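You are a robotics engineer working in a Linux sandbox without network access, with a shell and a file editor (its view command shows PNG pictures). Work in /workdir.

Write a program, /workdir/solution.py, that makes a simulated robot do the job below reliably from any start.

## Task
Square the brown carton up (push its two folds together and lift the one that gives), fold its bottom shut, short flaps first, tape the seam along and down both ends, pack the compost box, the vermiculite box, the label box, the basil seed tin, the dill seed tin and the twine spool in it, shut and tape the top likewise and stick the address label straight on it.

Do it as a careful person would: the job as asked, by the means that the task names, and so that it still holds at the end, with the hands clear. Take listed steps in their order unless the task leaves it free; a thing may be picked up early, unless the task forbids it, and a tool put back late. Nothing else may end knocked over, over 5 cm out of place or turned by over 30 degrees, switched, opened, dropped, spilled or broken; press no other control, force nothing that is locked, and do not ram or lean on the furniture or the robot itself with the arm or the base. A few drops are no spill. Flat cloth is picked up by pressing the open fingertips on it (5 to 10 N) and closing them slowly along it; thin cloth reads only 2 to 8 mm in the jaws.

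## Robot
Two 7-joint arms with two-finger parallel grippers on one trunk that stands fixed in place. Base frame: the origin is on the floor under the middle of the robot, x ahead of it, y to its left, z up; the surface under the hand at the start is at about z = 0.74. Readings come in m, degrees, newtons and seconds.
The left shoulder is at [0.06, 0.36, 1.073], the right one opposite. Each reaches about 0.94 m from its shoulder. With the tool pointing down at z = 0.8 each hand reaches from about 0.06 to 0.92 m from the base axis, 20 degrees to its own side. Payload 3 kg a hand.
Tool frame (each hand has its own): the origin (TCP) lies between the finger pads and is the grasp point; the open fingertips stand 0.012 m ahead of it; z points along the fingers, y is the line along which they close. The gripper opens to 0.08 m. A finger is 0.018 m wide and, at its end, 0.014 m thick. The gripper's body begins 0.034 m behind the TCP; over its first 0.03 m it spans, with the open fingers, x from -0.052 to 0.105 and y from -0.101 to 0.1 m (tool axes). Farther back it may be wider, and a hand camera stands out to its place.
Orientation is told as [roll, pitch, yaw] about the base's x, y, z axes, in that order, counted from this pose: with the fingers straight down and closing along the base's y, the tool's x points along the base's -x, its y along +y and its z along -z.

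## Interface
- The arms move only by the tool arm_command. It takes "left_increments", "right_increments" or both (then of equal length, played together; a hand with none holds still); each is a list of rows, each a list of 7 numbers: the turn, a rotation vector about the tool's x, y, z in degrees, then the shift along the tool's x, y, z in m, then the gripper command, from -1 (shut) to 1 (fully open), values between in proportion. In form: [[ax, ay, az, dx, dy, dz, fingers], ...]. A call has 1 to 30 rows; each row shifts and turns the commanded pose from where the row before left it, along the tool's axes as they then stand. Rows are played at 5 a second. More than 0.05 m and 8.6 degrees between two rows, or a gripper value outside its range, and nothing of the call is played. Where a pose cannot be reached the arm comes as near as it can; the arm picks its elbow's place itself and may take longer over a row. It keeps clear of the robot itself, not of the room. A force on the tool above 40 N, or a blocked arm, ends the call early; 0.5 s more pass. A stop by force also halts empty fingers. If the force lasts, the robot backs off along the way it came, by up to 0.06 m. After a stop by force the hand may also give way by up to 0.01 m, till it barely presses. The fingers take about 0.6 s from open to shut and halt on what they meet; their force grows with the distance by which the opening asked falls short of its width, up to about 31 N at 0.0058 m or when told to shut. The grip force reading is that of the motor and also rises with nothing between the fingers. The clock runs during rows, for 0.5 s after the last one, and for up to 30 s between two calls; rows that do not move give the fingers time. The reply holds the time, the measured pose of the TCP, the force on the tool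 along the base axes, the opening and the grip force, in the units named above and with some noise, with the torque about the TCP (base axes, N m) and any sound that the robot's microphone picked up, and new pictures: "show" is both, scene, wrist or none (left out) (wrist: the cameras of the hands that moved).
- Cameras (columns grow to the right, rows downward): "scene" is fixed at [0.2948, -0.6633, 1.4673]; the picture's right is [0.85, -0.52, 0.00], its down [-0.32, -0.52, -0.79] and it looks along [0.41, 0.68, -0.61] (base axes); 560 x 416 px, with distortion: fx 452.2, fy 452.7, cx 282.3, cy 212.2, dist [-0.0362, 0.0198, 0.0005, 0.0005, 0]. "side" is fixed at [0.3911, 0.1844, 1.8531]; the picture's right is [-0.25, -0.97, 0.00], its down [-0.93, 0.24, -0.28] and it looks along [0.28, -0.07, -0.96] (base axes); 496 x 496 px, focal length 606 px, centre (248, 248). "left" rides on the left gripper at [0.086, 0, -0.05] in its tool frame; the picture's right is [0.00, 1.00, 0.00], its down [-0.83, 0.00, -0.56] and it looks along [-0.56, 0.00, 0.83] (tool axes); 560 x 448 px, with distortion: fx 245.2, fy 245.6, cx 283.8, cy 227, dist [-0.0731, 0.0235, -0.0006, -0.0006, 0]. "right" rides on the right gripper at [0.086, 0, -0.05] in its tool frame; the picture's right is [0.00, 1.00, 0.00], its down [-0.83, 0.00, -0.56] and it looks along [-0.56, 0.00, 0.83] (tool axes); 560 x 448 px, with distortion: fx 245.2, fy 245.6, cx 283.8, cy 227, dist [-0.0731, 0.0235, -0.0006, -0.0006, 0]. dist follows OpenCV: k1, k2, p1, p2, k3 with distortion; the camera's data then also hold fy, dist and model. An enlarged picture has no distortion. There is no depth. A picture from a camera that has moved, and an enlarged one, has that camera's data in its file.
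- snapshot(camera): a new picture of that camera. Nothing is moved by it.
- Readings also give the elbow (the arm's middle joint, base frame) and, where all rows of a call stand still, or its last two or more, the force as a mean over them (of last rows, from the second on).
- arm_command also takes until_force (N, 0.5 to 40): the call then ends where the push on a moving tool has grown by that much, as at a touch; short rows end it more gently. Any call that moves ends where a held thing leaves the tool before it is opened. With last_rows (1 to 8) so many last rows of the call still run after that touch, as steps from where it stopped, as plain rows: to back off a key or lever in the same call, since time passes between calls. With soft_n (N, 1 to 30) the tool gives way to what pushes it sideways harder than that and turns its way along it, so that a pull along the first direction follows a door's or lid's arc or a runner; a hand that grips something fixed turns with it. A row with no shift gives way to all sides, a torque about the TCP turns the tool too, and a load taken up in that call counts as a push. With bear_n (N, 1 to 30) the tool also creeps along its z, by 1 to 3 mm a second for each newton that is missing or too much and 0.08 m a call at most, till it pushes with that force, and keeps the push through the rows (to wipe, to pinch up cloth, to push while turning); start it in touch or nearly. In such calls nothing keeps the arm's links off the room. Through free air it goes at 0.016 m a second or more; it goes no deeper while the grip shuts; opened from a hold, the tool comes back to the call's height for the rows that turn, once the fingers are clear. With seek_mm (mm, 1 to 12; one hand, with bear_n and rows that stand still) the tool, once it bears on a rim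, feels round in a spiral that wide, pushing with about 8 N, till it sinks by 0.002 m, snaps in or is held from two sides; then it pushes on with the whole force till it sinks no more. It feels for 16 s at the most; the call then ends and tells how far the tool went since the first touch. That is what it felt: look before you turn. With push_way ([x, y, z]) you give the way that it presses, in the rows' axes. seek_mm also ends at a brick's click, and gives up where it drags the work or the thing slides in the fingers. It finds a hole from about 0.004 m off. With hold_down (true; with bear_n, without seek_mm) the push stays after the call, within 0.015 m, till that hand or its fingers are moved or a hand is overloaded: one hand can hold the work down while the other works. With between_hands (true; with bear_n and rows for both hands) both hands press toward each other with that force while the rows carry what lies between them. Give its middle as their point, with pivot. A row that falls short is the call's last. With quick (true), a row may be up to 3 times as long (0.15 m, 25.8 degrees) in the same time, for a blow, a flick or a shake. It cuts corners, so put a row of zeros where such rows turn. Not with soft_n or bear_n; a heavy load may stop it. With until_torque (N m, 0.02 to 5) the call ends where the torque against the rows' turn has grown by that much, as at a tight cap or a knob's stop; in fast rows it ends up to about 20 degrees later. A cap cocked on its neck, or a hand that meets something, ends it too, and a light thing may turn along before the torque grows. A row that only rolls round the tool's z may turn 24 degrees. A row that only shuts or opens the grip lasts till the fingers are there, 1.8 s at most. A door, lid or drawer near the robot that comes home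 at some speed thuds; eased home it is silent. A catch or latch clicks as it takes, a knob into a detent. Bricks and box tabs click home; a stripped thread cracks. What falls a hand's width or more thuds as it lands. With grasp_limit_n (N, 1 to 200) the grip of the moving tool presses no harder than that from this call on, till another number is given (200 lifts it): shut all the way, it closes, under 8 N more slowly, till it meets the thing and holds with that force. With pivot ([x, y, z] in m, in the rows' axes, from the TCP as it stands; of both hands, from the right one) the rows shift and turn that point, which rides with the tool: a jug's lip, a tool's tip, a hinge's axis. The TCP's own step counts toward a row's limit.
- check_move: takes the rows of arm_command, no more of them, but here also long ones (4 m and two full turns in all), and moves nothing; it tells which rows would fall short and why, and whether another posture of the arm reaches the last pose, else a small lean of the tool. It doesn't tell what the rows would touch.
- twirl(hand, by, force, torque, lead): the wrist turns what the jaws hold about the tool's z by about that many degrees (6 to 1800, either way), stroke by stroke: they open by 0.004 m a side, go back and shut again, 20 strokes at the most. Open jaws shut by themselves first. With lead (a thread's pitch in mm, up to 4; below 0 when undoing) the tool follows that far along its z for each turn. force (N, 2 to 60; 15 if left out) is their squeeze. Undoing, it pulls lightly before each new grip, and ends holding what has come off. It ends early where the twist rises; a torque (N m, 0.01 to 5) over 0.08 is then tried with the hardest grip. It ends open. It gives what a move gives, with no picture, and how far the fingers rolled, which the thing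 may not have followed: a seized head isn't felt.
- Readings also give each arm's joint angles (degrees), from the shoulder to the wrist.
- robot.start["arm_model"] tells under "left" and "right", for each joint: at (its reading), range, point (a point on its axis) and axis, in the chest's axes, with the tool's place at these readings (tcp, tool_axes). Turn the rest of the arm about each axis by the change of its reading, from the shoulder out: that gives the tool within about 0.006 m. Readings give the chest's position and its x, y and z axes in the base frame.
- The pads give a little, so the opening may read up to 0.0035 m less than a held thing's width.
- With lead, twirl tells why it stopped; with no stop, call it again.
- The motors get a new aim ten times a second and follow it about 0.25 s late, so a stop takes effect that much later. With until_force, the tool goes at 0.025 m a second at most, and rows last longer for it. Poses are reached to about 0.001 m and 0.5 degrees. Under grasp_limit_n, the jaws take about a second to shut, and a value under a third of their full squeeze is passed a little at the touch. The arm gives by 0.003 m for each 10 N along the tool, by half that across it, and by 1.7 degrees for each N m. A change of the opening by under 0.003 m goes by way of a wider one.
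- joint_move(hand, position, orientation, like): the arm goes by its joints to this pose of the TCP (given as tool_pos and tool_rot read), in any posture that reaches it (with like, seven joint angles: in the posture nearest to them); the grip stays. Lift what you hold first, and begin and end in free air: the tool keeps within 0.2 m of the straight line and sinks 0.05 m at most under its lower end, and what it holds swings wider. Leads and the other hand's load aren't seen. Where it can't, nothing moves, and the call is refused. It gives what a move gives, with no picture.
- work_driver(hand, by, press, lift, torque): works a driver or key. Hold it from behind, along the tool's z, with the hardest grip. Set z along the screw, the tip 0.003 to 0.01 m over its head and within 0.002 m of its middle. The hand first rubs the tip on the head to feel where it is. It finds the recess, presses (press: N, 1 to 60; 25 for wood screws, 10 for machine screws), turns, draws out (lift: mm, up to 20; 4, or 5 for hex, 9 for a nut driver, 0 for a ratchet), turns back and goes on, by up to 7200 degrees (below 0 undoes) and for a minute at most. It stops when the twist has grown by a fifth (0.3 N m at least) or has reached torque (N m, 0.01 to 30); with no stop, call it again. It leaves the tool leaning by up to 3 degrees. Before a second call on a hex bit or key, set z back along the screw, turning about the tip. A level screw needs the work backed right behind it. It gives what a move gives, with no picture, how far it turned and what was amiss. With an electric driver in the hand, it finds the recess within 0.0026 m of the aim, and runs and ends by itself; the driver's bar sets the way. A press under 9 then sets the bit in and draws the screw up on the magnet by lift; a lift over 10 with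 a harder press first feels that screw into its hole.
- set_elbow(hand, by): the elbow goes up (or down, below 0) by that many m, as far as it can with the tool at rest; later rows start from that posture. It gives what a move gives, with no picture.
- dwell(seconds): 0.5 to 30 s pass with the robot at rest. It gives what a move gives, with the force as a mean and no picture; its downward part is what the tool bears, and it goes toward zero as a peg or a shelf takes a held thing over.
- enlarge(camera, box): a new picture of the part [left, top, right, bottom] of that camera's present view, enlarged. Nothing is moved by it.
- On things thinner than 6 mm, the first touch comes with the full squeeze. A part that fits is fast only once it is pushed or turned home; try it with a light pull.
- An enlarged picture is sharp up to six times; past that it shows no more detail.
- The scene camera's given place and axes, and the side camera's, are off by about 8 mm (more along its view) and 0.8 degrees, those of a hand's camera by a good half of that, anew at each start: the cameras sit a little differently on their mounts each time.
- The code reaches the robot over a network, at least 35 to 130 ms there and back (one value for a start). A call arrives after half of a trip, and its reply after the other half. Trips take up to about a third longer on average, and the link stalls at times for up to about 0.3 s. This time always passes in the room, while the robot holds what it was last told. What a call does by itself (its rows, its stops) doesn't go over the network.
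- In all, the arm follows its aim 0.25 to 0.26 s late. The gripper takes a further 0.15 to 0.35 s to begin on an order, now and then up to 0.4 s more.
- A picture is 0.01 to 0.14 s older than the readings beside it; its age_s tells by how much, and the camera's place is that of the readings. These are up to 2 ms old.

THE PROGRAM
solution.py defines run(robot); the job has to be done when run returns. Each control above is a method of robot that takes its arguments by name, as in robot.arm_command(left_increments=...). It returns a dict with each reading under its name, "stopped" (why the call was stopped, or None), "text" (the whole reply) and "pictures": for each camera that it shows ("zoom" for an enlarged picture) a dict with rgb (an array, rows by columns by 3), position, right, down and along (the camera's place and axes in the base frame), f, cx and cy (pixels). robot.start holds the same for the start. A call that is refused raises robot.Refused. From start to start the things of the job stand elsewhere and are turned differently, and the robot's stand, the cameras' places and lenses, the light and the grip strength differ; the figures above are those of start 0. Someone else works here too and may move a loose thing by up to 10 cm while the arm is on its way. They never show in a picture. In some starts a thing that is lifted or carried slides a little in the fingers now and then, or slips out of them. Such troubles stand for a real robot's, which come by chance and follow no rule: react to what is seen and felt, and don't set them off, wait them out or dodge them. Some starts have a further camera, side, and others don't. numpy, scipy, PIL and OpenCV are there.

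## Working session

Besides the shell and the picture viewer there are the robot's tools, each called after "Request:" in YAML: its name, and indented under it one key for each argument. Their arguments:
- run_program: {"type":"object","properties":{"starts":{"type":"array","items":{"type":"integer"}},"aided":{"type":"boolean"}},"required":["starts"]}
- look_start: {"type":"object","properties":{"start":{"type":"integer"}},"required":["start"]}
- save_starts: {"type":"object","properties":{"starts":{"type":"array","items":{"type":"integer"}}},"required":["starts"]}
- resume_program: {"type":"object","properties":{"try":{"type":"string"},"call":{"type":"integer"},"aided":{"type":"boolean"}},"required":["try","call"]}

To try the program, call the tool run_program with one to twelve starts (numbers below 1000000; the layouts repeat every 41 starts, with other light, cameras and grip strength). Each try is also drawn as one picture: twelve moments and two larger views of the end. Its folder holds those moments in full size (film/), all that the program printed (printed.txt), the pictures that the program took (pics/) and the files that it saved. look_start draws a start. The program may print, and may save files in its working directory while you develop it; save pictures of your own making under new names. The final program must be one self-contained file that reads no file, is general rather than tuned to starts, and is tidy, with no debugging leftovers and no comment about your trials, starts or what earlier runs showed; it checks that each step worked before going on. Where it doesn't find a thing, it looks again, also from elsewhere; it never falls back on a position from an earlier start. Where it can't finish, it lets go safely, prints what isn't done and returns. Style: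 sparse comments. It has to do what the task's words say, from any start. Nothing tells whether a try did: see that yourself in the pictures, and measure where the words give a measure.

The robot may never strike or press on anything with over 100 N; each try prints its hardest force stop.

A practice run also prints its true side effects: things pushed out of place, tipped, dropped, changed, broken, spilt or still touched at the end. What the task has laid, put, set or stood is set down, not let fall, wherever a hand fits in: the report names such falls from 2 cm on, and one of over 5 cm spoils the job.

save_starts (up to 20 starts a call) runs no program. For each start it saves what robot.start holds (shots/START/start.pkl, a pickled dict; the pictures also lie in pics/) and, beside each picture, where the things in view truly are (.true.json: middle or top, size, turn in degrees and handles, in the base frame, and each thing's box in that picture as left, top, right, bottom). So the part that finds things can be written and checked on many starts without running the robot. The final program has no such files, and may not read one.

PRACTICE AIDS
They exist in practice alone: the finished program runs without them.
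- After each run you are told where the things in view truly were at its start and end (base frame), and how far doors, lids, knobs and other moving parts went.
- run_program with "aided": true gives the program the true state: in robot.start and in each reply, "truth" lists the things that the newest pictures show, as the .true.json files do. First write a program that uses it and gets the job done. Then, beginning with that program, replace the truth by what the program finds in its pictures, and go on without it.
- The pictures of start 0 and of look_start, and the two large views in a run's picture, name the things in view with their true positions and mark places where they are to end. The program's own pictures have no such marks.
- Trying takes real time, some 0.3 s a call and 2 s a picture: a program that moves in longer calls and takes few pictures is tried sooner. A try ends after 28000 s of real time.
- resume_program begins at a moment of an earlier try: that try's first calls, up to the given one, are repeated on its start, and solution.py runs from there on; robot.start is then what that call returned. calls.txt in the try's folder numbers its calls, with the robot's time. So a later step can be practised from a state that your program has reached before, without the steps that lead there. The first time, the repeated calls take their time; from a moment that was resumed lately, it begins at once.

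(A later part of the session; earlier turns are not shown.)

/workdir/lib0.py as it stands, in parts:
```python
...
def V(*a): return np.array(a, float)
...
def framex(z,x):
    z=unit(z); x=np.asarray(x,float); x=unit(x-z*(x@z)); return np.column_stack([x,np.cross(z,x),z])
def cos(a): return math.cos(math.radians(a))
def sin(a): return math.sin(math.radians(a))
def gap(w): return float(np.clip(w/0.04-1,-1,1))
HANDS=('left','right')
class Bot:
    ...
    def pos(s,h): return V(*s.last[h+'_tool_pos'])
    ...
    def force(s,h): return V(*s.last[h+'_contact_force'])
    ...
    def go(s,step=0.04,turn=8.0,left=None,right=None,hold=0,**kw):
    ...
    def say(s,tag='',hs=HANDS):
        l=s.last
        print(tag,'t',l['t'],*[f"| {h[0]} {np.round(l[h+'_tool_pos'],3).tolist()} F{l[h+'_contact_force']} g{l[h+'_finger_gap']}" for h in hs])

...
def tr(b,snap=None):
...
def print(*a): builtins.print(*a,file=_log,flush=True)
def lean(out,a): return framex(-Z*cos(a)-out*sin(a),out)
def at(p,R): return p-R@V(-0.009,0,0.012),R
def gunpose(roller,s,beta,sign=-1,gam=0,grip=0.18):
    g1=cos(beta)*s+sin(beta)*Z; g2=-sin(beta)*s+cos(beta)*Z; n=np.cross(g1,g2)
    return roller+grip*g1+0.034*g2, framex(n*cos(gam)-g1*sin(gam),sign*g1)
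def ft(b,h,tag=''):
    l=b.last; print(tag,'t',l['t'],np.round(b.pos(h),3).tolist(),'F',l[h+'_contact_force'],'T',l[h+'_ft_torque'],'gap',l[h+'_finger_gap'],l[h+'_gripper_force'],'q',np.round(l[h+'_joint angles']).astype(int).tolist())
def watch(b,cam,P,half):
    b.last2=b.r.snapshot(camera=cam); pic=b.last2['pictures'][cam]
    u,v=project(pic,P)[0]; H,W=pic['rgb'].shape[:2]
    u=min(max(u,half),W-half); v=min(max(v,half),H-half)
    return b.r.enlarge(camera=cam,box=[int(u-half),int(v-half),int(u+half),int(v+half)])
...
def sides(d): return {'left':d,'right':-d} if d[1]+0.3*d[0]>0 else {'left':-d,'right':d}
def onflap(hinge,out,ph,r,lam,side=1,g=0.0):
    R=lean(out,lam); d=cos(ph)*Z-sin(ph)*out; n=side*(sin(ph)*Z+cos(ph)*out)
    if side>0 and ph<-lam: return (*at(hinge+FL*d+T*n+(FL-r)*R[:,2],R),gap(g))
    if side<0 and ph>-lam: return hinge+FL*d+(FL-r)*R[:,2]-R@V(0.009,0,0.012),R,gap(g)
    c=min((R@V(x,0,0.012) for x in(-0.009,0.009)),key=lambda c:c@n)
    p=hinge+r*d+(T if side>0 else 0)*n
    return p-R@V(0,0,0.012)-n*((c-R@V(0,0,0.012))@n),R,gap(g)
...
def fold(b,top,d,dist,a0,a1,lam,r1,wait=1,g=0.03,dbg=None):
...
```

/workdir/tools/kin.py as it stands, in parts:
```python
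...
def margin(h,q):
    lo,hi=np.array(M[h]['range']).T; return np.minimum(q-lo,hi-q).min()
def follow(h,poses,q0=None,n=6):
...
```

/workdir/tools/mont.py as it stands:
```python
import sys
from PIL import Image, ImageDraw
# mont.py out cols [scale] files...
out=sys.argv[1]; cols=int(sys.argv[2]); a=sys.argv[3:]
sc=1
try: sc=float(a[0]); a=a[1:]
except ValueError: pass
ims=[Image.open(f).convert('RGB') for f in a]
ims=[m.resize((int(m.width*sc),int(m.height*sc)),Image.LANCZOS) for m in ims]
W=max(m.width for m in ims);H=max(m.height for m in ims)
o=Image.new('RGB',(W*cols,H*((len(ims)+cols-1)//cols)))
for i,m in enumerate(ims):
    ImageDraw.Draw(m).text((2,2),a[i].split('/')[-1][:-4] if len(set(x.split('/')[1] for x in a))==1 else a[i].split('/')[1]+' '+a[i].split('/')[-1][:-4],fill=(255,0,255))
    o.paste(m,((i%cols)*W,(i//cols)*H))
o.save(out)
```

```bash
cd /workdir && d=$(ls -d runs/*|tail -1); cut -c1-260 $d/log.txt
```

```text
beside t 126.4 | l [0.591, 0.092, 0.944] F[-1.8, -0.9, -0.2] g0.03 | r [0.326, -0.091, 0.946] F[-0.9, 0.5, 0.9] g0.03
ph-18 t 129.0 | l [0.55, 0.064, 0.978] F[1.2, 2.0, 0.8] g0.03 | r [0.368, -0.063, 0.98] F[-1.0, -0.2, 0.9] g0.03
   truth C[0.396, -0.044, 0.866] yaw-55.0 tilt90 bbf=-18.4 bw=90.8 fbf=-17.4 lbf=69.3 lw=89.2 rbf=69.3 rw=89.2
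   ! ['stopped in row 8 (right hand): the force on the tool passed its limit at 48 N (the readings are from after the stop); the commanded pose is now the measured one']
STOP t 131.4 | l [0.53, 0.052, 0.979] F[3.7, 2.9, -0.8] g0.03 | r [0.395, -0.044, 0.979] F[-4.3, -2.9, -0.8] g0.03
```

```bash
cd /workdir
cat > exp.py <<'E'
def run(robot):
    b=Bot(robot)
    O=V(0.459,0.0,0.866); u=V(cos(-55),sin(-55),0); w=np.cross(Z,u)
    top=O+0.047*Z; S=sides(u)
    P=lambda h,ph,r=0.034: onflap(top+0.105*S[h],S[h],ph,r,18,1,0.03)
    b.go(**{h:[(P(h,60)[0]+0.04*Z,P(h,60)[1]),P(h,60)] for h in HANDS})
    b.go(**{h:[P(h,ph) for ph in range(66,127,6)] for h in HANDS},hold=2); b.say('126'); tr(b,'side')
    for ph in (134,142,148,154):
        b.go(**{h:[P(h,ph)] for h in HANDS},hold=3); b.say(str(ph)); tr(b,'side')
        if max(b.force(h)[2] for h in HANDS)>16: break
    for wait in (3,10,25):
        b.last=robot.dwell(seconds=wait); b.say('waited')
        b.go(**{h:[P(h,p) for p in range(ph,69,-8)]+[(P(h,70)[0]+0.02*Z,None)] for h in HANDS}); tr(b,'side')
        if wait<25: b.go(**{h:[P(h,p) for p in range(70,ph,8)]+[P(h,ph)] for h in HANDS})
    robot.dwell(seconds=25); tr(b,'side')
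E
cat lib0.py exp.py > solution.py
```

```text
(no output)
```

Request:
resume_program:
  try: "runs/018_start0"
  call: 56
  aided: true

```text
start 0: the program ran to its end; ended at 214 s after 24 calls; force stops 0; side effects: none; picture: runs/021_start0/film.png
truly, at the start (base frame, m): brown carton middle [0.634, 0.004, 0.742], turned -86.0 degrees; compost box middle [0.635, 0.193, 0.76], turned 109.0 degrees; brown carton inside top [0.589, 0.001, 0.818], turned -86.0 degrees; vermiculite box middle [0.852, 0.389, 0.758], turned -154.0 degrees; label box middle [0.634, 0.453, 0.75], turned -50.0 degrees; basil seed tin middle [0.6, 0.285, 0.752], turned -125.0 degrees; dill seed tin middle [0.766, 0.424, 0.752], turned 13.0 degrees; twine spool middle [0.725, 0.318, 0.76], turned -132.0 degrees; address label middle [0.89, -0.315, 0.815], turned -108.0 degrees; brown carton back wall middle [0.644, -0.146, 0.751], turned to 178.0 degrees (shut 90.0, open 0.0); brown carton back bottom flap middle [0.555, -0.151, 0.751], turned to 0.0 degrees (shut 90.0, open 0.0); brown carton right wall middle [0.646, -0.176, 0.744], turned to 2.0 degrees (shut 90.0, open 0.0); brown carton right bottom flap middle [0.561, -0.181, 0.744], turned to -0.0 degrees (shut 90.0, open 0.0); brown carton back top flap middle [0.732, -0.14, 0.751], turned to 0.0 degrees (shut 90.0, open 0.0); brown carton right top flap middle [0.73, -0.17, 0.744], turned to -0.0 degrees (shut 90.0, open 0.0); brown carton front bottom flap middle [0.545, -0.002, 0.742], turned to 0.0 degrees (shut 90.0, open 0.0)
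truly, at the end (base frame, m): brown carton middle [0.397, -0.045, 0.866], turned -55.0 degrees; compost box middle [0.632, 0.201, 0.76], turned 101.0 degrees; brown carton inside top [0.46, -0.001, 0.911], turned -55.0 degrees; vermiculite box middle [0.852, 0.389, 0.758], turned -154.0 degrees; label box middle [0.634, 0.453, 0.75], turned -50.0 degrees; basil seed tin middle [0.6, 0.285, 0.752], turned -125.0 degrees; dill seed tin middle [0.766, 0.424, 0.752], turned 13.0 degrees; twine spool middle [0.725, 0.318, 0.76], turned -132.0 degrees; address label middle [0.89, -0.315, 0.815], turned -108.0 degrees; brown carton right bottom flap middle [0.5, -0.057, 0.917], turned to 84.9 degrees (shut 90.0, open 0.0); brown carton left bottom flap middle [0.42, 0.054, 0.915], turned to 87.7 degrees (shut 90.0, open 0.0); brown carton left wall middle [0.399, 0.086, 0.866], turned to 89.3 degrees (shut 90.0, open 0.0); brown carton right wall middle [0.522, -0.089, 0.866], turned to 89.3 degrees (shut 90.0, open 0.0); brown carton front bottom flap middle [0.379, -0.058, 0.948], turned to -36.1 degrees (shut 90.0, open 0.0); brown carton back bottom flap middle [0.542, 0.055, 0.948], turned to -36.3 degrees (shut 90.0, open 0.0); brown carton back wall middle [0.524, 0.042, 0.866], turned to 90.7 degrees (shut 90.0, open 0.0)
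truly, parts that move: brown carton back wall turns from 90 (shut) to 0 (open) degrees: 178 at the start, 90.7 to 178 on the way, 90.7 at the end; brown carton back bottom flap turns from 90 (shut) to 0 (open) degrees: 0 at the start, -41.1 to 0 on the way, -36.3 at the end; brown carton right wall turns from 90 (shut) to 0 (open) degrees: 2 at the start, 2 to 89.3 on the way, 89.3 at the end; brown carton right bottom flap turns from 90 (shut) to 0 (open) degrees: -0 at the start, -0 to 140.1 on the way, 84.9 at the end; brown carton back top flap turns from 90 (shut) to 0 (open) degrees: 0 at the start, 0 to 0 on the way, 0 at the end; brown carton right top flap turns from 90 (shut) to 0 (open) degrees: -0 at the start, -0 to -0 on the way, 0 at the end; brown carton front bottom flap turns from 90 (shut) to 0 (open) degrees: 0 at the start, -38.8 to 0 on the way, -36.1 at the end; brown carton left bottom flap turns from 90 (shut) to 0 (open) degrees: 69.3 at the start, 69.3 to 144.5 on the way, 87.7 at the end
```

```bash
cd /workdir && d=$(ls -d runs/*|tail -1); cut -c1-260 $d/log.txt; tail -1 $d/calls.txt
```

```text
126 t 126.2 | l [0.417, 0.06, 0.914] F[0.6, -3.5, 4.7] g0.03 | r [0.502, -0.06, 0.916] F[1.2, 0.3, 5.0] g0.0294
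   truth C[0.396, -0.044, 0.866] yaw-55.0 tilt90 bbf=-37.4 bw=91.4 fbf=-36.1 lbf=119.1 lw=88.6 rbf=114.6 rw=88.6
134 t 127.8 | l [0.417, 0.061, 0.911] F[-0.4, -1.2, 8.6] g0.0299 | r [0.502, -0.061, 0.912] F[0.4, 0.4, 3.6] g0.0298
   truth C[0.396, -0.044, 0.866] yaw-55.0 tilt90 bbf=-41.1 bw=91.4 fbf=-38.8 lbf=125.1 lw=88.6 rbf=121.7 rw=88.6
142 t 129.5 | l [0.416, 0.062, 0.907] F[2.0, -2.1, 11.4] g0.0298 | r [0.503, -0.062, 0.908] F[-0.7, 1.1, 3.5] g0.0298
   truth C[0.396, -0.044, 0.866] yaw-55.0 tilt90 bw=91.4 lbf=132.2 ltf=-0.0 lw=88.6 rbf=129.1 rtf=0.0 rw=88.6
148 t 131.1 | l [0.415, 0.064, 0.904] F[1.1, -2.9, 13.7] g0.0298 | r [0.504, -0.064, 0.905] F[-0.6, 1.3, 4.2] g0.0298
   truth C[0.396, -0.044, 0.866] yaw-55.0 tilt90 bw=91.3 lbf=137.0 ltf=-0.0 lw=88.7 rbf=135.2 rtf=0.0 rw=88.7
154 t 132.7 | l [0.414, 0.065, 0.902] F[3.4, -4.8, 12.4] g0.0298 | r [0.505, -0.065, 0.903] F[-2.0, 3.0, 7.1] g0.0301
   truth C[0.396, -0.044, 0.866] yaw-55.0 tilt90 bw=91.3 lbf=141.7 ltf=-0.0 lw=88.6 rbf=139.9 rtf=0.0 rw=88.6
waited t 136.4 | l [0.414, 0.065, 0.902] F[3.2, -4.6, 13.0] g0.0298 | r [0.505, -0.065, 0.903] F[-1.8, 2.8, 6.8] g0.0301
   truth C[0.396, -0.045, 0.866] yaw-55.0 tilt90 bbf=-36.3 bw=90.9 fbf=-36.1 lbf=84.9 lw=89.1 rbf=83.6 rw=89.1
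waited t 153.3 | l [0.414, 0.066, 0.902] F[2.2, -4.4, 13.1] g0.0298 | r [0.506, -0.066, 0.903] F[-1.7, 3.6, 6.0] g0.0298
   truth C[0.397, -0.045, 0.866] yaw-55.0 tilt90 bbf=-36.3 bw=90.7 fbf=-36.1 lbf=86.9 lw=89.3 rbf=84.9 rw=89.3
waited t 185.3 | l [0.414, 0.066, 0.902] F[1.6, -4.7, 12.2] g0.0298 | r [0.506, -0.066, 0.903] F[-2.0, 3.6, 3.9] g0.0298
   truth C[0.397, -0.045, 0.866] yaw-55.0 tilt90 bbf=-36.3 bw=90.7 fbf=-36.1 lbf=87.7 lw=89.3 rbf=84.9 rw=89.3
   truth C[0.397, -0.045, 0.866] yaw-55.0 tilt90 bbf=-36.3 bw=90.7 fbf=-36.1 lbf=87.7 lw=89.3 rbf=84.9 rw=89.3
80 214.2 s snapshot
```

```bash
cd /workdir
cat > exp.py <<'E'
def run(robot):
    b=Bot(robot)
    O=V(0.46,0.0,0.866); u=V(cos(-55),sin(-55),0); w=np.cross(Z,u)
    b.go(left=[(b.pos('left')+0.1*Z-0.03*u,None),(b.pos('left')+0.13*Z+0.05*w-0.03*u,None)],right=[(b.pos('right')+0.1*Z+0.03*u,None),(b.pos('right')+0.13*Z-0.05*w+0.03*u,None)])
    fold(b,O+0.051*Z,w,0.075,-60,98,35,0.04,wait=1,dbg='side'); robot.dwell(seconds=2); tr(b,'side')
    b.go(right=[(b.pos('right')+0.05*Z-0.15*Y,None)])
    R=lean(-u,30); P=O-0.075*u+0.055*Z
    b.go(left=[(*at(P+0.1*Z,R),1)])
    for z in (0.05,0.03,0.02,0.012,0.008,0.005,0.003):
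        b.go(left=[at(P+z*Z,R)],step=0.006,hold=2); b.say(f'z{z}',['left']); tr(b,'side')
    watch(b,'scene',O+0.05*Z,70)
E
cat lib0.py exp.py > solution.py
```

```text
(no output)
```

Request:
resume_program:
  try: "runs/021_start0"
  call: 80
  aided: true

```text
start 0: the program ran to its end; ended at 257 s after 32 calls; force stops 0; side effects: kit carton back bottom is still touched; kit carton front bottom is still touched; picture: runs/022_start0/film.png
truly, at the start (base frame, m): brown carton middle [0.634, 0.004, 0.742], turned -86.0 degrees; compost box middle [0.635, 0.193, 0.76], turned 109.0 degrees; brown carton inside top [0.589, 0.001, 0.818], turned -86.0 degrees; vermiculite box middle [0.852, 0.389, 0.758], turned -154.0 degrees; label box middle [0.634, 0.453, 0.75], turned -50.0 degrees; basil seed tin middle [0.6, 0.285, 0.752], turned -125.0 degrees; dill seed tin middle [0.766, 0.424, 0.752], turned 13.0 degrees; twine spool middle [0.725, 0.318, 0.76], turned -132.0 degrees; address label middle [0.89, -0.315, 0.815], turned -108.0 degrees; brown carton back wall middle [0.644, -0.146, 0.751], turned to 178.0 degrees (shut 90.0, open 0.0); brown carton back bottom flap middle [0.555, -0.151, 0.751], turned to 0.0 degrees (shut 90.0, open 0.0); brown carton right wall middle [0.646, -0.176, 0.744], turned to 2.0 degrees (shut 90.0, open 0.0); brown carton right bottom flap middle [0.561, -0.181, 0.744], turned to -0.0 degrees (shut 90.0, open 0.0); brown carton back top flap middle [0.732, -0.14, 0.751], turned to 0.0 degrees (shut 90.0, open 0.0); brown carton right top flap middle [0.73, -0.17, 0.744], turned to -0.0 degrees (shut 90.0, open 0.0); brown carton front bottom flap middle [0.545, -0.002, 0.742], turned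 to 0.0 degrees (shut 90.0, open 0.0)
truly, at the end (base frame, m): brown carton middle [0.398, -0.045, 0.866], turned -55.0 degrees; compost box middle [0.632, 0.201, 0.76], turned 101.0 degrees; brown carton inside top [0.461, -0.001, 0.911], turned -55.0 degrees; vermiculite box middle [0.852, 0.389, 0.758], turned -154.0 degrees; label box middle [0.634, 0.453, 0.75], turned -50.0 degrees; basil seed tin middle [0.6, 0.285, 0.752], turned -125.0 degrees; dill seed tin middle [0.766, 0.424, 0.752], turned 13.0 degrees; twine spool middle [0.725, 0.318, 0.76], turned -132.0 degrees; address label middle [0.89, -0.315, 0.815], turned -108.0 degrees; brown carton left bottom flap middle [0.422, 0.055, 0.913], turned to 89.8 degrees (shut 90.0, open 0.0); brown carton left wall middle [0.4, 0.086, 0.866], turned to 89.8 degrees (shut 90.0, open 0.0); brown carton back bottom flap middle [0.493, 0.021, 0.917], turned to 89.6 degrees (shut 90.0, open 0.0); brown carton front bottom flap middle [0.429, -0.023, 0.917], turned to 90.1 degrees (shut 90.0, open 0.0); brown carton back wall middle [0.524, 0.043, 0.866], turned to 90.2 degrees (shut 90.0, open 0.0); brown carton left top flap middle [0.4, 0.086, 0.781], turned to -0.0 degrees (shut 90.0, open 0.0); brown carton right bottom flap middle [0.5, -0.058, 0.913], turned to 89.8 degrees (shut 90.0, open 0.0)
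truly, parts that move: brown carton back wall turns from 90 (shut) to 0 (open) degrees: 178 at the start, 90.2 to 178 on the way, 90.2 at the end; brown carton back bottom flap turns from 90 (shut) to 0 (open) degrees: 0 at the start, -41.1 to 90.1 on the way, 89.6 at the end; brown carton right wall turns from 90 (shut) to 0 (open) degrees: 2 at the start, 2 to 89.8 on the way, 89.8 at the end; brown carton right bottom flap turns from 90 (shut) to 0 (open) degrees: -0 at the start, -0 to 140.1 on the way, 89.8 at the end; brown carton back top flap turns from 90 (shut) to 0 (open) degrees: 0 at the start, 0 to 1 on the way, 1 at the end; brown carton right top flap turns from 90 (shut) to 0 (open) degrees: -0 at the start, -0 to -0 on the way, 0 at the end; brown carton front bottom flap turns from 90 (shut) to 0 (open) degrees: 0 at the start, -38.8 to 90.1 on the way, 90.1 at the end; brown carton left bottom flap turns from 90 (shut) to 0 (open) degrees: 69.3 at the start, 69.3 to 144.5 on the way, 89.8 at the end
```

```bash
cd /workdir && d=$(ls -d runs/*|tail -1); cut -c1-260 $d/log.txt; tail -1 $d/calls.txt
```

```text
beside t 221.0 | l [0.592, 0.093, 0.945] F[-1.2, -0.6, -0.4] g0.03 | r [0.328, -0.092, 0.946] F[-0.5, 0.4, 0.6] g0.03
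ph-18 t 223.6 | l [0.55, 0.065, 0.979] F[1.2, 1.9, 0.7] g0.03 | r [0.37, -0.063, 0.979] F[-1.5, -0.3, 0.5] g0.03
   truth C[0.398, -0.045, 0.866] yaw-55.0 tilt90 bbf=-17.8 bw=90.8 fbf=-17.1 lbf=87.7 lw=89.2 rbf=84.9 rw=89.2
ph30 t 226.4 | l [0.512, 0.037, 0.976] F[1.0, 2.3, 2.1] g0.03 | r [0.408, -0.037, 0.976] F[-0.7, -2.8, 2.5] g0.03
   truth C[0.398, -0.045, 0.866] yaw-55.0 tilt90 bbf=28.5 bw=90.6 fbf=28.8 lbf=87.6 lw=89.4 rbf=85.2 rw=89.4
ph78 t 229.8 | l [0.494, 0.024, 0.946] F[-1.6, 0.6, 8.9] g0.0301 | r [0.426, -0.024, 0.946] F[2.3, 1.6, 8.2] g0.03
   truth C[0.397, -0.046, 0.866] yaw-55.0 tilt90 bbf=70.4 bw=90.2 fbf=71.7 lbf=88.6 lw=89.8 rbf=88.5 rw=89.8
ph98 t 231.8 | l [0.493, 0.023, 0.934] F[-0.9, -0.3, 7.5] g0.03 | r [0.428, -0.022, 0.934] F[0.6, 0.5, 8.3] g0.03
   truth C[0.398, -0.045, 0.866] yaw-55.0 tilt90 bbf=90.0 bw=90.2 fbf=90.1 lbf=89.8 lw=89.8 rbf=89.8 rw=89.8
waited t 233.6 | l [0.493, 0.023, 0.934] F[0.2, -0.2, 6.5] g0.03 | r [0.428, -0.022, 0.934] F[0.4, 0.5, 7.1] g0.03
   truth C[0.397, -0.045, 0.866] yaw-55.0 tilt90 bbf=49.1 bw=90.2 fbf=49.3 lbf=87.7 lw=89.8 rbf=87.0 rw=89.8
z0.05 t 247.2 | l [0.408, 0.073, 0.978] F[0.2, 0.0, 0.9] g0.0795
   truth C[0.397, -0.045, 0.866] yaw-55.0 tilt90 bbf=49.1 bw=90.2 fbf=49.3 lbf=87.7 ltf=-0.0 lw=89.8 rbf=87.0
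z0.03 t 249.2 | l [0.409, 0.073, 0.958] F[0.3, -0.8, 3.6] g0.0799
   truth C[0.398, -0.045, 0.867] yaw-55.0 tilt90 bbf=57.0 bw=90.2 fbf=57.0 lbf=87.7 ltf=-0.0 lw=89.8 rbf=87.6
z0.02 t 250.7 | l [0.41, 0.073, 0.949] F[-0.1, 0.2, 6.2] g0.0795
   truth C[0.398, -0.045, 0.866] yaw-55.0 tilt90 bbf=66.7 bw=90.2 fbf=67.0 lbf=88.3 ltf=-0.0 lw=89.8 rbf=88.2
z0.012 t 252.3 | l [0.41, 0.073, 0.942] F[-0.3, 2.4, 7.7] g0.0797
   truth C[0.398, -0.045, 0.866] yaw-55.0 tilt90 bbf=76.9 bw=90.2 fbf=77.1 lbf=88.9 ltf=-0.0 lw=89.8 rbf=88.9
z0.008 t 253.7 | l [0.41, 0.072, 0.938] F[-0.7, 0.0, 11.0] g0.0792
   truth C[0.398, -0.045, 0.866] yaw-55.0 tilt90 bbf=82.4 bw=90.2 fbf=83.0 lbf=89.3 ltf=-0.0 lw=89.8 rbf=89.2
z0.005 t 255.1 | l [0.41, 0.073, 0.936] F[-1.2, 2.0, 12.7] g0.0787
   truth C[0.398, -0.045, 0.866] yaw-55.0 tilt90 bbf=86.7 bw=90.2 fbf=87.3 lbf=89.5 ltf=-0.0 lw=89.8 rbf=89.5
z0.003 t 256.4 | l [0.41, 0.073, 0.934] F[-1.6, 2.3, 13.7] g0.0787
   truth C[0.398, -0.045, 0.866] yaw-55.0 tilt90 bbf=89.6 bw=90.2 fbf=90.1 lbf=89.8 ltf=-0.0 lw=89.8 rbf=89.8
112 256.9 s enlarge
```

```bash
cd /workdir
cat > tmp/x.py <<'E'
import sys; sys.path.insert(0,'/workdir/tools')
from kin import *
g1=V(0.087,0.996,0); H=V(0.576,-0.332,0.769)-0.053*g1
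def path(O,az,ztop,sign,gam,h='right'):
    s=V(cos(az),sin(az),0); top=V(O[0],O[1],ztop)
    E1=top-0.1205*s; E2=top+0.1205*s
    P=[(H+0.15*Z,framex(-Z*cos(gam)-g1*sin(gam),sign*g1)),(H+0.3*Z,framex(-Z*cos(gam)-g1*sin(gam),sign*g1))]
    for p,t in ((E1-0.05*s+0.05*Z,-10),(E1-0.05*Z,-10),(E1+0.012*Z,-10),(top+0.012*Z,10),(E2+0.012*Z,50),(E2-0.06*Z,60)):
        P.append(gunpose(p,s,90-t,sign,gam))
    return P
for O,az in (((0.46,0),125),((0.5,-0.05),150),((0.5,-0.05),180),((0.55,-0.1),90),((0.55,-0.1),125)):
  for sign in (-1,1):
    for gam in (0,25):
        r=follow('right',path(O,az,0.92,sign,gam))
        print(O,az,sign,gam,[int(margin('right',q)) if e<0.002 else 'X' for q,e in r],np.round(r[3][0]).astype(int),np.round(r[-1][0]).astype(int))
E
python3 tmp/x.py
```

```text
(0.46, 0) 125 -1 0 [39, 48, 16, 4, 6, 'X', 'X', 'X'] [  12   -5    6  150  159   57 -158] [ -29  -99  100  113  154   -2 -103]
(0.46, 0) 125 -1 25 [43, 50, 37, 27, 35, 33, 24, 24] [  14   -7    8  140  136   24 -135] [-29 -75  98 129 -24  11  47]
(0.46, 0) 125 1 0 [30, 25, 16, 4, 6, 'X', 0, 'X'] [ 28  -5 -10 150 159  57  21] [-30 -99  99 112 160  -2  71]
(0.46, 0) 125 1 25 [13, 39, 29, 29, 29, 13, 'X', 'X'] [ 125   32 -105  145  133   44   71] [129  69 -58  93 136 -33  63]
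(0.5, -0.05) 150 -1 0 [39, 48, 50, 44, 46, 25, 'X', 'X'] [  -5   14   14  127  120   65 -138] [ -11  -59   96  162  164   55 -188]
(0.5, -0.05) 150 -1 25 [43, 50, 61, 51, 52, 32, 18, 1] [   4   10    8  122   94   46 -115] [  -7  -97  106  145  155   14 -112]
(0.5, -0.05) 150 1 0 [30, 25, 50, 44, 46, 25, 'X', 'X'] [ -4  14  12 127 120  65  42] [ 61  -4   5 164 164  70 -62]
(0.5, -0.05) 150 1 25 [13, 39, 38, 51, 44, 34, 17, 4] [ 48  12 -39 123  99  53  66] [ -8 -95 105 144 158  13  63]
(0.5, -0.05) 180 -1 0 [39, 48, 67, 65, 69, 35, 'X', 'X'] [ -11   34   26  102   87   72 -124] [ -15  -37   64  174  141  101 -206]
(0.5, -0.05) 180 -1 25 [43, 50, 68, 71, 75, 37, 'X', 'X'] [   0   28   17   98   67   64 -107] [  22  -55   66  174  164   51 -191]
(0.5, -0.05) 180 1 0 [30, 25, 48, 62, 56, 35, 'X', 'X'] [ -6  32  19 102  90  75  56] [ 76 -24 -47 174 116  65 -51]
(0.5, -0.05) 180 1 25 [13, 39, 36, 49, 43, 36, 1, 'X'] [ 35  29 -27  97  84  78  70] [ 60 -35  -6 174 163  43 -56]
(0.55, -0.1) 90 -1 0 [39, 48, 'X', 'X', 'X', 1, 'X', 'X'] [-60 -99  98 154 164  35 -69] [ -81  -86  117   70  135  -33 -112]
(0.55, -0.1) 90 -1 25 [43, 50, 4, 'X', 'X', 35, 32, 29] [ 29  -2 -15 165  11 -33   7] [-68 -70 109  98 -23  42  45]
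(0.55, -0.1) 90 1 0 [30, 25, 'X', 'X', 'X', 0, 'X', 'X'] [-62 -85  93 155 164  38  90] [-81 -87 115  70 137 -33  67]
(0.55, -0.1) 90 1 25 [13, 39, 21, 14, 26, 17, 'X', 'X'] [ 122   47 -104  150  150   26   83] [ 69  76  10  32  96 -33  44]
(0.55, -0.1) 125 -1 0 [39, 48, 33, 22, 25, 'X', 'X', 'X'] [   5    5   -3  138  141   60 -148] [ -29  -99  101  130  164   17 -123]
(0.55, -0.1) 125 -1 25 [43, 50, 49, 43, 44, 33, 25, 17] [  11    3   -4  131  114   33 -122] [-42 -76 114 127  96 -15 -66]
(0.55, -0.1) 125 1 0 [30, 25, 33, 22, 25, 'X', 'X', 'X'] [  9   5  -6 138 141  60  33] [ -30   87   77  146  164   81 -140]
(0.55, -0.1) 125 1 25 [13, 39, 37, 42, 44, 25, 23, 19] [ 65   5 -58 131 115  36  60] [-42 -80 110 119 128 -13  82]
```

```bash
cd /workdir && cat > exp.py <<'E'
def run(robot):
    b=Bot(robot); h='right'; gam=25
    O=V(0.461,-0.001,0.866); u=V(cos(-55),sin(-55),0); s=-u
    g1=V(0.087,0.996,0); P=V(0.576,-0.332,0.772)-0.053*g1
    R=framex(-Z*cos(gam)-g1*sin(gam),-g1)
    b.go(right=[(V(0.42,-0.33,1.08),None),(P+0.2*Z,R,gap(.06)),(P+0.05*Z,R)]); b.say()
    b.go(right=[(P,R)],step=0.02); ft(b,h,'at')
    b.go(right=[(P,R,-1)],hold=4); ft(b,h,'grip')
    b.go(right=[(P+0.1*Z,R)],step=0.02); ft(b,h,'up')
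    G=lambda p,t: gunpose(p,s,90-t,-1,gam)
    top=O+0.0545*Z; E1=top-0.1205*s
    b.go(right=[(P+0.3*Z,R),G(E1-0.08*s+0.05*Z,-15),G(E1-0.02*s-0.045*Z,-15)],step=0.03,turn=6,hold=2); ft(b,h,'near')
    t=watch(b,'scene',E1,70)['truth']; print([x for x in t if 'tape' in x['name']])
    b.go(right=[G(E1+0.02*s-0.045*Z,-15)],until_force=1.5,step=0.002); ft(b,h,'touch')
    p,R=b.cmd[h]
    for d in (0.002,0.004,0.006):
        b.go(right=[(p+d*s,R)],hold=3); ft(b,h,f'press{d}')
    watch(b,'scene',E1,70)
    for z in (0.01,0.02,0.03,0.04):
        b.go(right=[(p+d*s+z*Z,R)],step=0.005,hold=2); ft(b,h,f'up{z}')
    t=watch(b,'scene',E1,70)['truth']; print([x for x in t if 'tape' in x['name']]); print(b.last['text'])
E
cat lib0.py exp.py > solution.py
```

```text
(no output)
```

Request:
resume_program:
  try: "runs/022_start0"
  call: 112
  aided: true

```text
start 0: the program ran to its end; ended at 288 s after 20 calls; force stops 0; side effects: kit carton back bottom is still touched; kit carton front bottom is still touched; kit gun is still touched; picture: runs/023_start0/film.png
truly, at the start (base frame, m): brown carton middle [0.634, 0.004, 0.742], turned -86.0 degrees; compost box middle [0.635, 0.193, 0.76], turned 109.0 degrees; brown carton inside top [0.589, 0.001, 0.818], turned -86.0 degrees; vermiculite box middle [0.852, 0.389, 0.758], turned -154.0 degrees; label box middle [0.634, 0.453, 0.75], turned -50.0 degrees; basil seed tin middle [0.6, 0.285, 0.752], turned -125.0 degrees; dill seed tin middle [0.766, 0.424, 0.752], turned 13.0 degrees; twine spool middle [0.725, 0.318, 0.76], turned -132.0 degrees; address label middle [0.89, -0.315, 0.815], turned -108.0 degrees; brown carton back wall middle [0.644, -0.146, 0.751], turned to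 178.0 degrees (shut 90.0, open 0.0); brown carton back bottom flap middle [0.555, -0.151, 0.751], turned to 0.0 degrees (shut 90.0, open 0.0); brown carton right wall middle [0.646, -0.176, 0.744], turned to 2.0 degrees (shut 90.0, open 0.0); brown carton right bottom flap middle [0.561, -0.181, 0.744], turned to -0.0 degrees (shut 90.0, open 0.0); brown carton back top flap middle [0.732, -0.14, 0.751], turned to 0.0 degrees (shut 90.0, open 0.0); brown carton right top flap middle [0.73, -0.17, 0.744], turned to -0.0 degrees (shut 90.0, open 0.0); brown carton front bottom flap middle [0.545, -0.002, 0.742], turned to 0.0 degrees (shut 90.0, open 0.0)
truly, at the end (base frame, m): brown carton middle [0.399, -0.045, 0.867], turned -55.0 degrees; compost box middle [0.632, 0.201, 0.76], turned 101.0 degrees; brown carton inside top [0.462, -0.001, 0.911], turned -55.0 degrees; vermiculite box middle [0.852, 0.389, 0.758], turned -154.0 degrees; label box middle [0.634, 0.453, 0.75], turned -50.0 degrees; basil seed tin middle [0.6, 0.285, 0.752], turned -125.0 degrees; dill seed tin middle [0.766, 0.424, 0.752], turned 13.0 degrees; twine spool middle [0.725, 0.318, 0.76], turned -132.0 degrees; address label middle [0.89, -0.315, 0.815], turned -108.0 degrees; brown carton left bottom flap middle [0.422, 0.055, 0.914], turned to 89.5 degrees (shut 90.0, open 0.0); red tape gun middle [0.58, -0.165, 1.036], turned 123.0 degrees; brown carton left wall middle [0.401, 0.086, 0.866], turned to 89.7 degrees (shut 90.0, open 0.0); brown carton front bottom flap middle [0.43, -0.023, 0.919], turned to 87.5 degrees (shut 90.0, open 0.0); brown carton back bottom flap middle [0.494, 0.021, 0.919], turned to 87.1 degrees (shut 90.0, open 0.0); brown carton back wall middle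 [0.525, 0.043, 0.867], turned to 90.3 degrees (shut 90.0, open 0.0); brown carton left top flap middle [0.401, 0.086, 0.781], turned to -0.0 degrees (shut 90.0, open 0.0)
truly, parts that move: brown carton back wall turns from 90 (shut) to 0 (open) degrees: 178 at the start, 90.2 to 178 on the way, 90.3 at the end; brown carton back bottom flap turns from 90 (shut) to 0 (open) degrees: 0 at the start, -36.3 to 90.3 on the way, 87.1 at the end; brown carton right wall turns from 90 (shut) to 0 (open) degrees: 2 at the start, 2 to 89.8 on the way, 89.8 at the end; brown carton right bottom flap turns from 90 (shut) to 0 (open) degrees: -0 at the start, -0 to 89.8 on the way, 89.8 at the end; brown carton back top flap turns from 90 (shut) to 0 (open) degrees: 0 at the start, 0 to 1 on the way, 1 at the end; brown carton right top flap turns from 90 (shut) to 0 (open) degrees: -0 at the start, -0 to -0 on the way, -0 at the end; brown carton front bottom flap turns from 90 (shut) to 0 (open) degrees: 0 at the start, -36.1 to 90.3 on the way, 87.5 at the end; brown carton left bottom flap turns from 90 (shut) to 0 (open) degrees: 87.7 at the start, 87.6 to 90 on the way, 89.5 at the end
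```

```bash
cd /workdir && d=$(ls -d runs/*|tail -1); cut -c1-260 $d/log.txt; tail -22 $d/calls.txt | tr '\n' ';'; python3 tools/mont.py tmp/a.png 3 0.8 $d/pics/*zoom.png
```

```text
 t 261.1 | l [0.41, 0.073, 0.934] F[-2.2, 0.7, 13.9] g0.0786 | r [0.572, -0.385, 0.822] F[-0.6, -0.8, 0.2] g0.0601
at t 262.3 [0.572, -0.384, 0.772] F [-1.0, -0.4, -0.5] T [0.0, 0.01, 0.05] gap 0.0601 0.0 q [37, 35, -33, 130, -14, 26, -64]
grip t 264.8 [0.572, -0.384, 0.772] F [1.6, 0.1, 0.4] T [0.0, -0.02, 0.08] gap 0.0219 31.2 q [37, 35, -33, 130, -14, 26, -64]
up t 266.6 [0.571, -0.385, 0.872] F [-0.3, -0.7, -4.2] T [0.31, 0.09, 0.0] gap 0.0219 30.7 q [43, 20, -40, 132, -19, 38, -66]
near t 274.0 [0.588, -0.181, 1.04] F [0.2, -0.6, -3.2] T [0.0, 0.02, 0.02] gap 0.0219 31.1 q [111, -61, -83, 149, 34, -33, -72]
[{'name': 'red tape gun', 'centre': [0.594, -0.184, 0.996], 'size': [0.307, 0.125, 0.058], 'yaw': 123.0, 'tilt': 91, 'foot_top_z': [0.832, 1.161], 'handles': [[0.598, -0.19, 1.091]]}]
touch t 277.6 [0.576, -0.164, 1.04] F [0.4, -0.2, -4.0] T [-0.14, -0.06, -0.02] gap 0.0219 30.6 q [112, -50, -88, 152, 15, -33, -48]
press0.002 t 279.0 [0.575, -0.163, 1.04] F [1.9, -2.7, -2.6] T [-0.4, -0.26, -0.01] gap 0.0219 31.1 q [112, -49, -89, 153, 13, -33, -46]
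   ! ['heard: rip']
press0.004 t 280.5 [0.574, -0.162, 1.04] F [2.4, -3.5, -3.6] T [-0.54, -0.35, -0.02] gap 0.0221 31.3 q [112, -47, -90, 153, 10, -34, -42]
press0.006 t 281.9 [0.573, -0.16, 1.04] F [3.2, -4.6, -4.0] T [-0.66, -0.48, -0.09] gap 0.022 31.3 q [112, -45, -91, 153, 7, -33, -39]
   ! ['heard: rip']
up0.01 t 283.6 [0.573, -0.16, 1.05] F [2.8, -3.5, -4.5] T [-0.69, -0.44, -0.01] gap 0.022 31.2 q [110, -44, -88, 153, 8, -32, -38]
up0.02 t 285.1 [0.573, -0.16, 1.06] F [1.8, -2.5, -4.3] T [-0.65, -0.4, -0.03] gap 0.022 30.7 q [108, -43, -86, 153, 9, -30, -37]
   ! ['heard: rip']
up0.03 t 286.5 [0.572, -0.16, 1.07] F [2.9, -3.7, -4.5] T [-0.62, -0.39, -0.04] gap 0.022 31.2 q [106, -41, -83, 153, 9, -29, -36]
up0.04 t 287.9 [0.573, -0.16, 1.08] F [2.3, -3.7, -4.2] T [-0.62, -0.36, -0.01] gap 0.022 30.7 q [104, -41, -81, 153, 10, -28, -36]
[{'name': 'red tape gun', 'centre': [0.58, -0.165, 1.036], 'size': [0.307, 0.125, 0.058], 'yaw': 123.0, 'tilt': 90, 'foot_top_z': [0.872, 1.199], 'handles': [[0.581, -0.168, 1.131]]}]
t: 287.9
left_tool_pos: [0.4105, 0.0724, 0.9352]
left_tool_rot: [0.1, -30.3, -55.1]
left_contact_force: [-1.7, 2.2, 9.6]
left_mean force: [-2.0, 2.58, 10.01]
left_ft_torque: [0.04, -0.01, 0.01]
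left_finger_gap: 0.0795
left_gripper_force: 0.1
left_joint angles: [-80.8, 11.9, 115.0, 162.7, -5.4, -5.9, -17.7]
left_elbow: [0.1415, 0.3786, 1.388]
right_tool_pos: [0.5726, -0.1604, 1.08]
right_tool_rot: [30.4, -61.5, 7.6]
right_contact_force: [2.3, -3.7, -4.2]
right_mean force: [2.79, -3.47, -4.28]
right_ft_torque: [-0.62, -0.36, -0.01]
right_finger_gap: 0.022
right_gripper_force: 30.7
right_joint angles: [104.5, -40.7, -81.2, 152.9, 9.9, -27.7, -35.7]
right_elbow: [0.184, -0.5305, 1.3198]
right joints allow a turn about the tool's z of: [190.0, -230.0]
chest position: [-0.0001, -0.0002, 1.073]
chest axes: [[1.0, 0.0, 0.0], [0.0, 1.0, 0.0001], [0.0, -0.0001, 1.0]]
stops so far: 2, the hardest at 40 N
111 256.7 s snapshot;112 256.9 s enlarge;113 261.1 s arm_command;114 262.3 s arm_command;115 264.8 s arm_command;116 266.6 s arm_command;117 273.2 s arm_command;118 274.0 s arm_command;119 274.2 s snapshot;120 274.3 s enlarge;121 277.6 s arm_command;122 279.0 s arm_command;123 280.5 s arm_command;124 281.9 s arm_command;125 282.1 s snapshot;126 282.2 s enlarge;127 283.6 s arm_command;128 285.1 s arm_command;129 286.5 s arm_command;130 287.9 s arm_command;131 288.1 s snapshot;132 288.2 s enlarge;
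```

View /workdir/tmp/a.png

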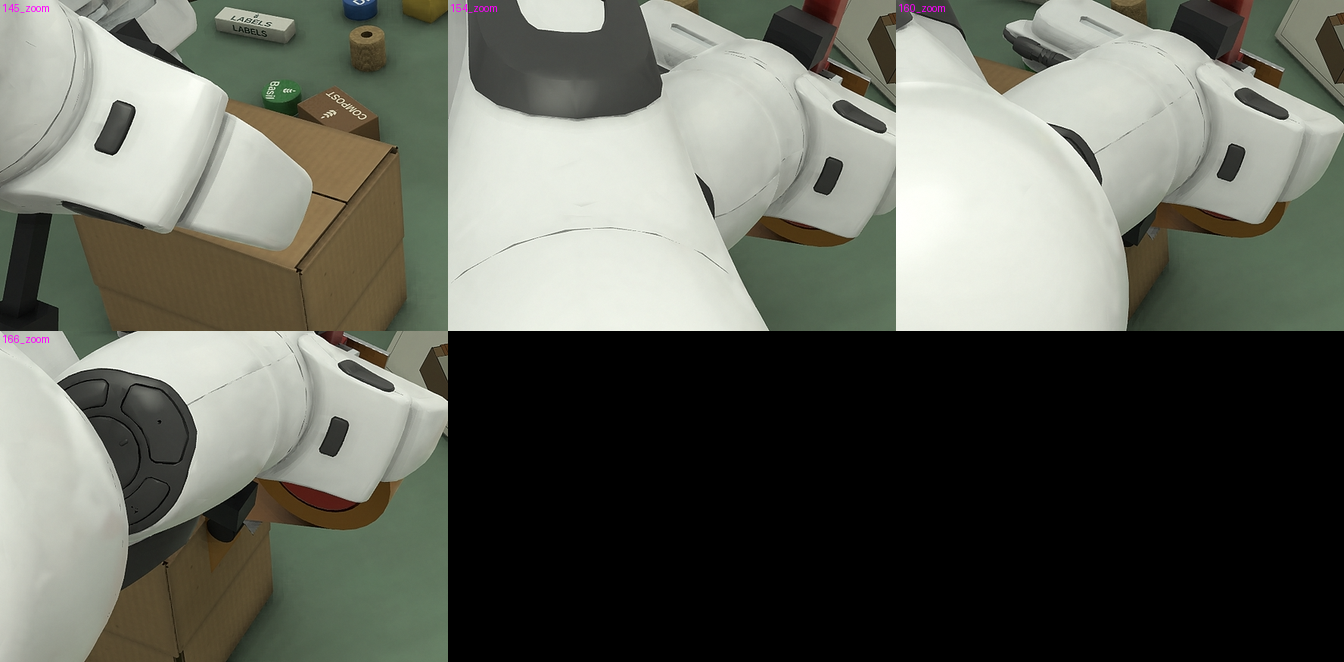

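```bash
cd /workdir
cat > exp.py <<'E'
def run(robot):
    b=Bot(robot); h='right'; gam=25
    O=V(0.461,-0.001,0.866); u=V(cos(-55),sin(-55),0); s=-u
    G=lambda p,t: gunpose(p,s,90-t,-1,gam)
    top=O+0.0545*Z; E1=top-0.1085*s
    p,R=b.cmd[h]; print('roller',(p-G(0*Z,-15)[0]-E1)@s,(p-G(0*Z,-15)[0]-E1)@Z,(p-G(0*Z,-15)[0]-E1)@np.cross(s,Z))
    for a in (0,30,60,90):
        r=np.interp(a,[0,90],[0.007,0.0095])
        b.go(right=[G(E1+r*(-cos(a)*s+sin(a)*Z),-15)],step=0.004,hold=2); ft(b,h,f'edge{a}')
    for d in (0.02,0.04,0.06,0.09,0.12):
        b.go(right=[G(E1+0.0095*Z+d*s,-15+d*100)],step=0.01,hold=2); ft(b,h,f'top{d}'); b.say('',['left']); tr(b,'side')
    watch(b,'side',top,70); watch(b,'scene',top,70); watch(b,'left',top,200)
    b.go(left=[(b.cmd['left'][0]+0.03*Z,None)],step=0.005); tr(b,'side')
    b.go(left=[(b.cmd['left'][0]+0.1*Z+0.15*Y+0.1*X,None)]); tr(b,'side')
    watch(b,'side',top,70); watch(b,'scene',top,70)
E
cat lib0.py exp.py > solution.py
```

```text
(no output)
```

Request:
resume_program:
  try: "runs/023_start0"
  call: 132
  aided: true

```text
start 0: the program ran to its end; ended at 308 s after 28 calls; force stops 0; side effects: kit gun is still touched; picture: runs/024_start0/film.png
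truly, at the start (base frame, m): brown carton middle [0.634, 0.004, 0.742], turned -86.0 degrees; compost box middle [0.635, 0.193, 0.76], turned 109.0 degrees; brown carton inside top [0.589, 0.001, 0.818], turned -86.0 degrees; vermiculite box middle [0.852, 0.389, 0.758], turned -154.0 degrees; label box middle [0.634, 0.453, 0.75], turned -50.0 degrees; basil seed tin middle [0.6, 0.285, 0.752], turned -125.0 degrees; dill seed tin middle [0.766, 0.424, 0.752], turned 13.0 degrees; twine spool middle [0.725, 0.318, 0.76], turned -132.0 degrees; address label middle [0.89, -0.315, 0.815], turned -108.0 degrees; brown carton back wall middle [0.644, -0.146, 0.751], turned to 178.0 degrees (shut 90.0, open 0.0); brown carton back bottom flap middle [0.555, -0.151, 0.751], turned to 0.0 degrees (shut 90.0, open 0.0); brown carton right wall middle [0.646, -0.176, 0.744], turned to 2.0 degrees (shut 90.0, open 0.0); brown carton right bottom flap middle [0.561, -0.181, 0.744], turned to -0.0 degrees (shut 90.0, open 0.0); brown carton back top flap middle [0.732, -0.14, 0.751], turned to 0.0 degrees (shut 90.0, open 0.0); brown carton right top flap middle [0.73, -0.17, 0.744], turned to -0.0 degrees (shut 90.0, open 0.0); brown carton front bottom flap middle [0.545, -0.002, 0.742], turned to 0.0 degrees (shut 90.0, open 0.0)
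truly, at the end (base frame, m): brown carton middle [0.385, -0.04, 0.866], turned -60.0 degrees; compost box middle [0.632, 0.201, 0.76], turned 101.0 degrees; brown carton inside top [0.451, -0.001, 0.911], turned -60.0 degrees; vermiculite box middle [0.852, 0.389, 0.758], turned -154.0 degrees; label box middle [0.634, 0.453, 0.75], turned -50.0 degrees; dill seed tin middle [0.766, 0.424, 0.752], turned 13.0 degrees; twine spool middle [0.725, 0.318, 0.76], turned -132.0 degrees; address label middle [0.89, -0.315, 0.815], turned -108.0 degrees; red tape gun middle [0.486, -0.039, 1.069], turned -175.0 degrees; brown carton right bottom flap middle [0.483, -0.058, 0.913], turned to 90.0 degrees (shut 90.0, open 0.0); brown carton back bottom flap middle [0.481, 0.024, 0.917], turned to 90.3 degrees (shut 90.0, open 0.0); brown carton front bottom flap middle [0.418, -0.021, 0.917], turned to 89.9 degrees (shut 90.0, open 0.0); brown carton left bottom flap middle [0.416, 0.062, 0.913], turned to 90.0 degrees (shut 90.0, open 0.0); brown carton right wall middle [0.504, -0.09, 0.866], turned to 92.4 degrees (shut 90.0, open 0.0); brown carton back wall middle [0.514, 0.043, 0.866], turned to 87.6 degrees (shut 90.0, open 0.0); brown carton left wall middle [0.395, 0.094, 0.866], turned to 92.4 degrees (shut 90.0, open 0.0)
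truly, parts that move: brown carton back wall turns from 90 (shut) to 0 (open) degrees: 178 at the start, 87.6 to 178 on the way, 87.6 at the end; brown carton back bottom flap turns from 90 (shut) to 0 (open) degrees: 0 at the start, 0 to 90.3 on the way, 90.3 at the end; brown carton right wall turns from 90 (shut) to 0 (open) degrees: 2 at the start, 2 to 92.4 on the way, 92.4 at the end; brown carton right bottom flap turns from 90 (shut) to 0 (open) degrees: -0 at the start, -0 to 90 on the way, 90 at the end; brown carton back top flap turns from 90 (shut) to 0 (open) degrees: 0 at the start, 0 to 0 on the way, 0 at the end; brown carton right top flap turns from 90 (shut) to 0 (open) degrees: -0 at the start, -0 to -0 on the way, -0 at the end; brown carton front bottom flap turns from 90 (shut) to 0 (open) degrees: 0 at the start, 0 to 90.3 on the way, 89.9 at the end; brown carton left bottom flap turns from 90 (shut) to 0 (open) degrees: 89.8 at the start, 89.5 to 90 on the way, 90 at the end
```

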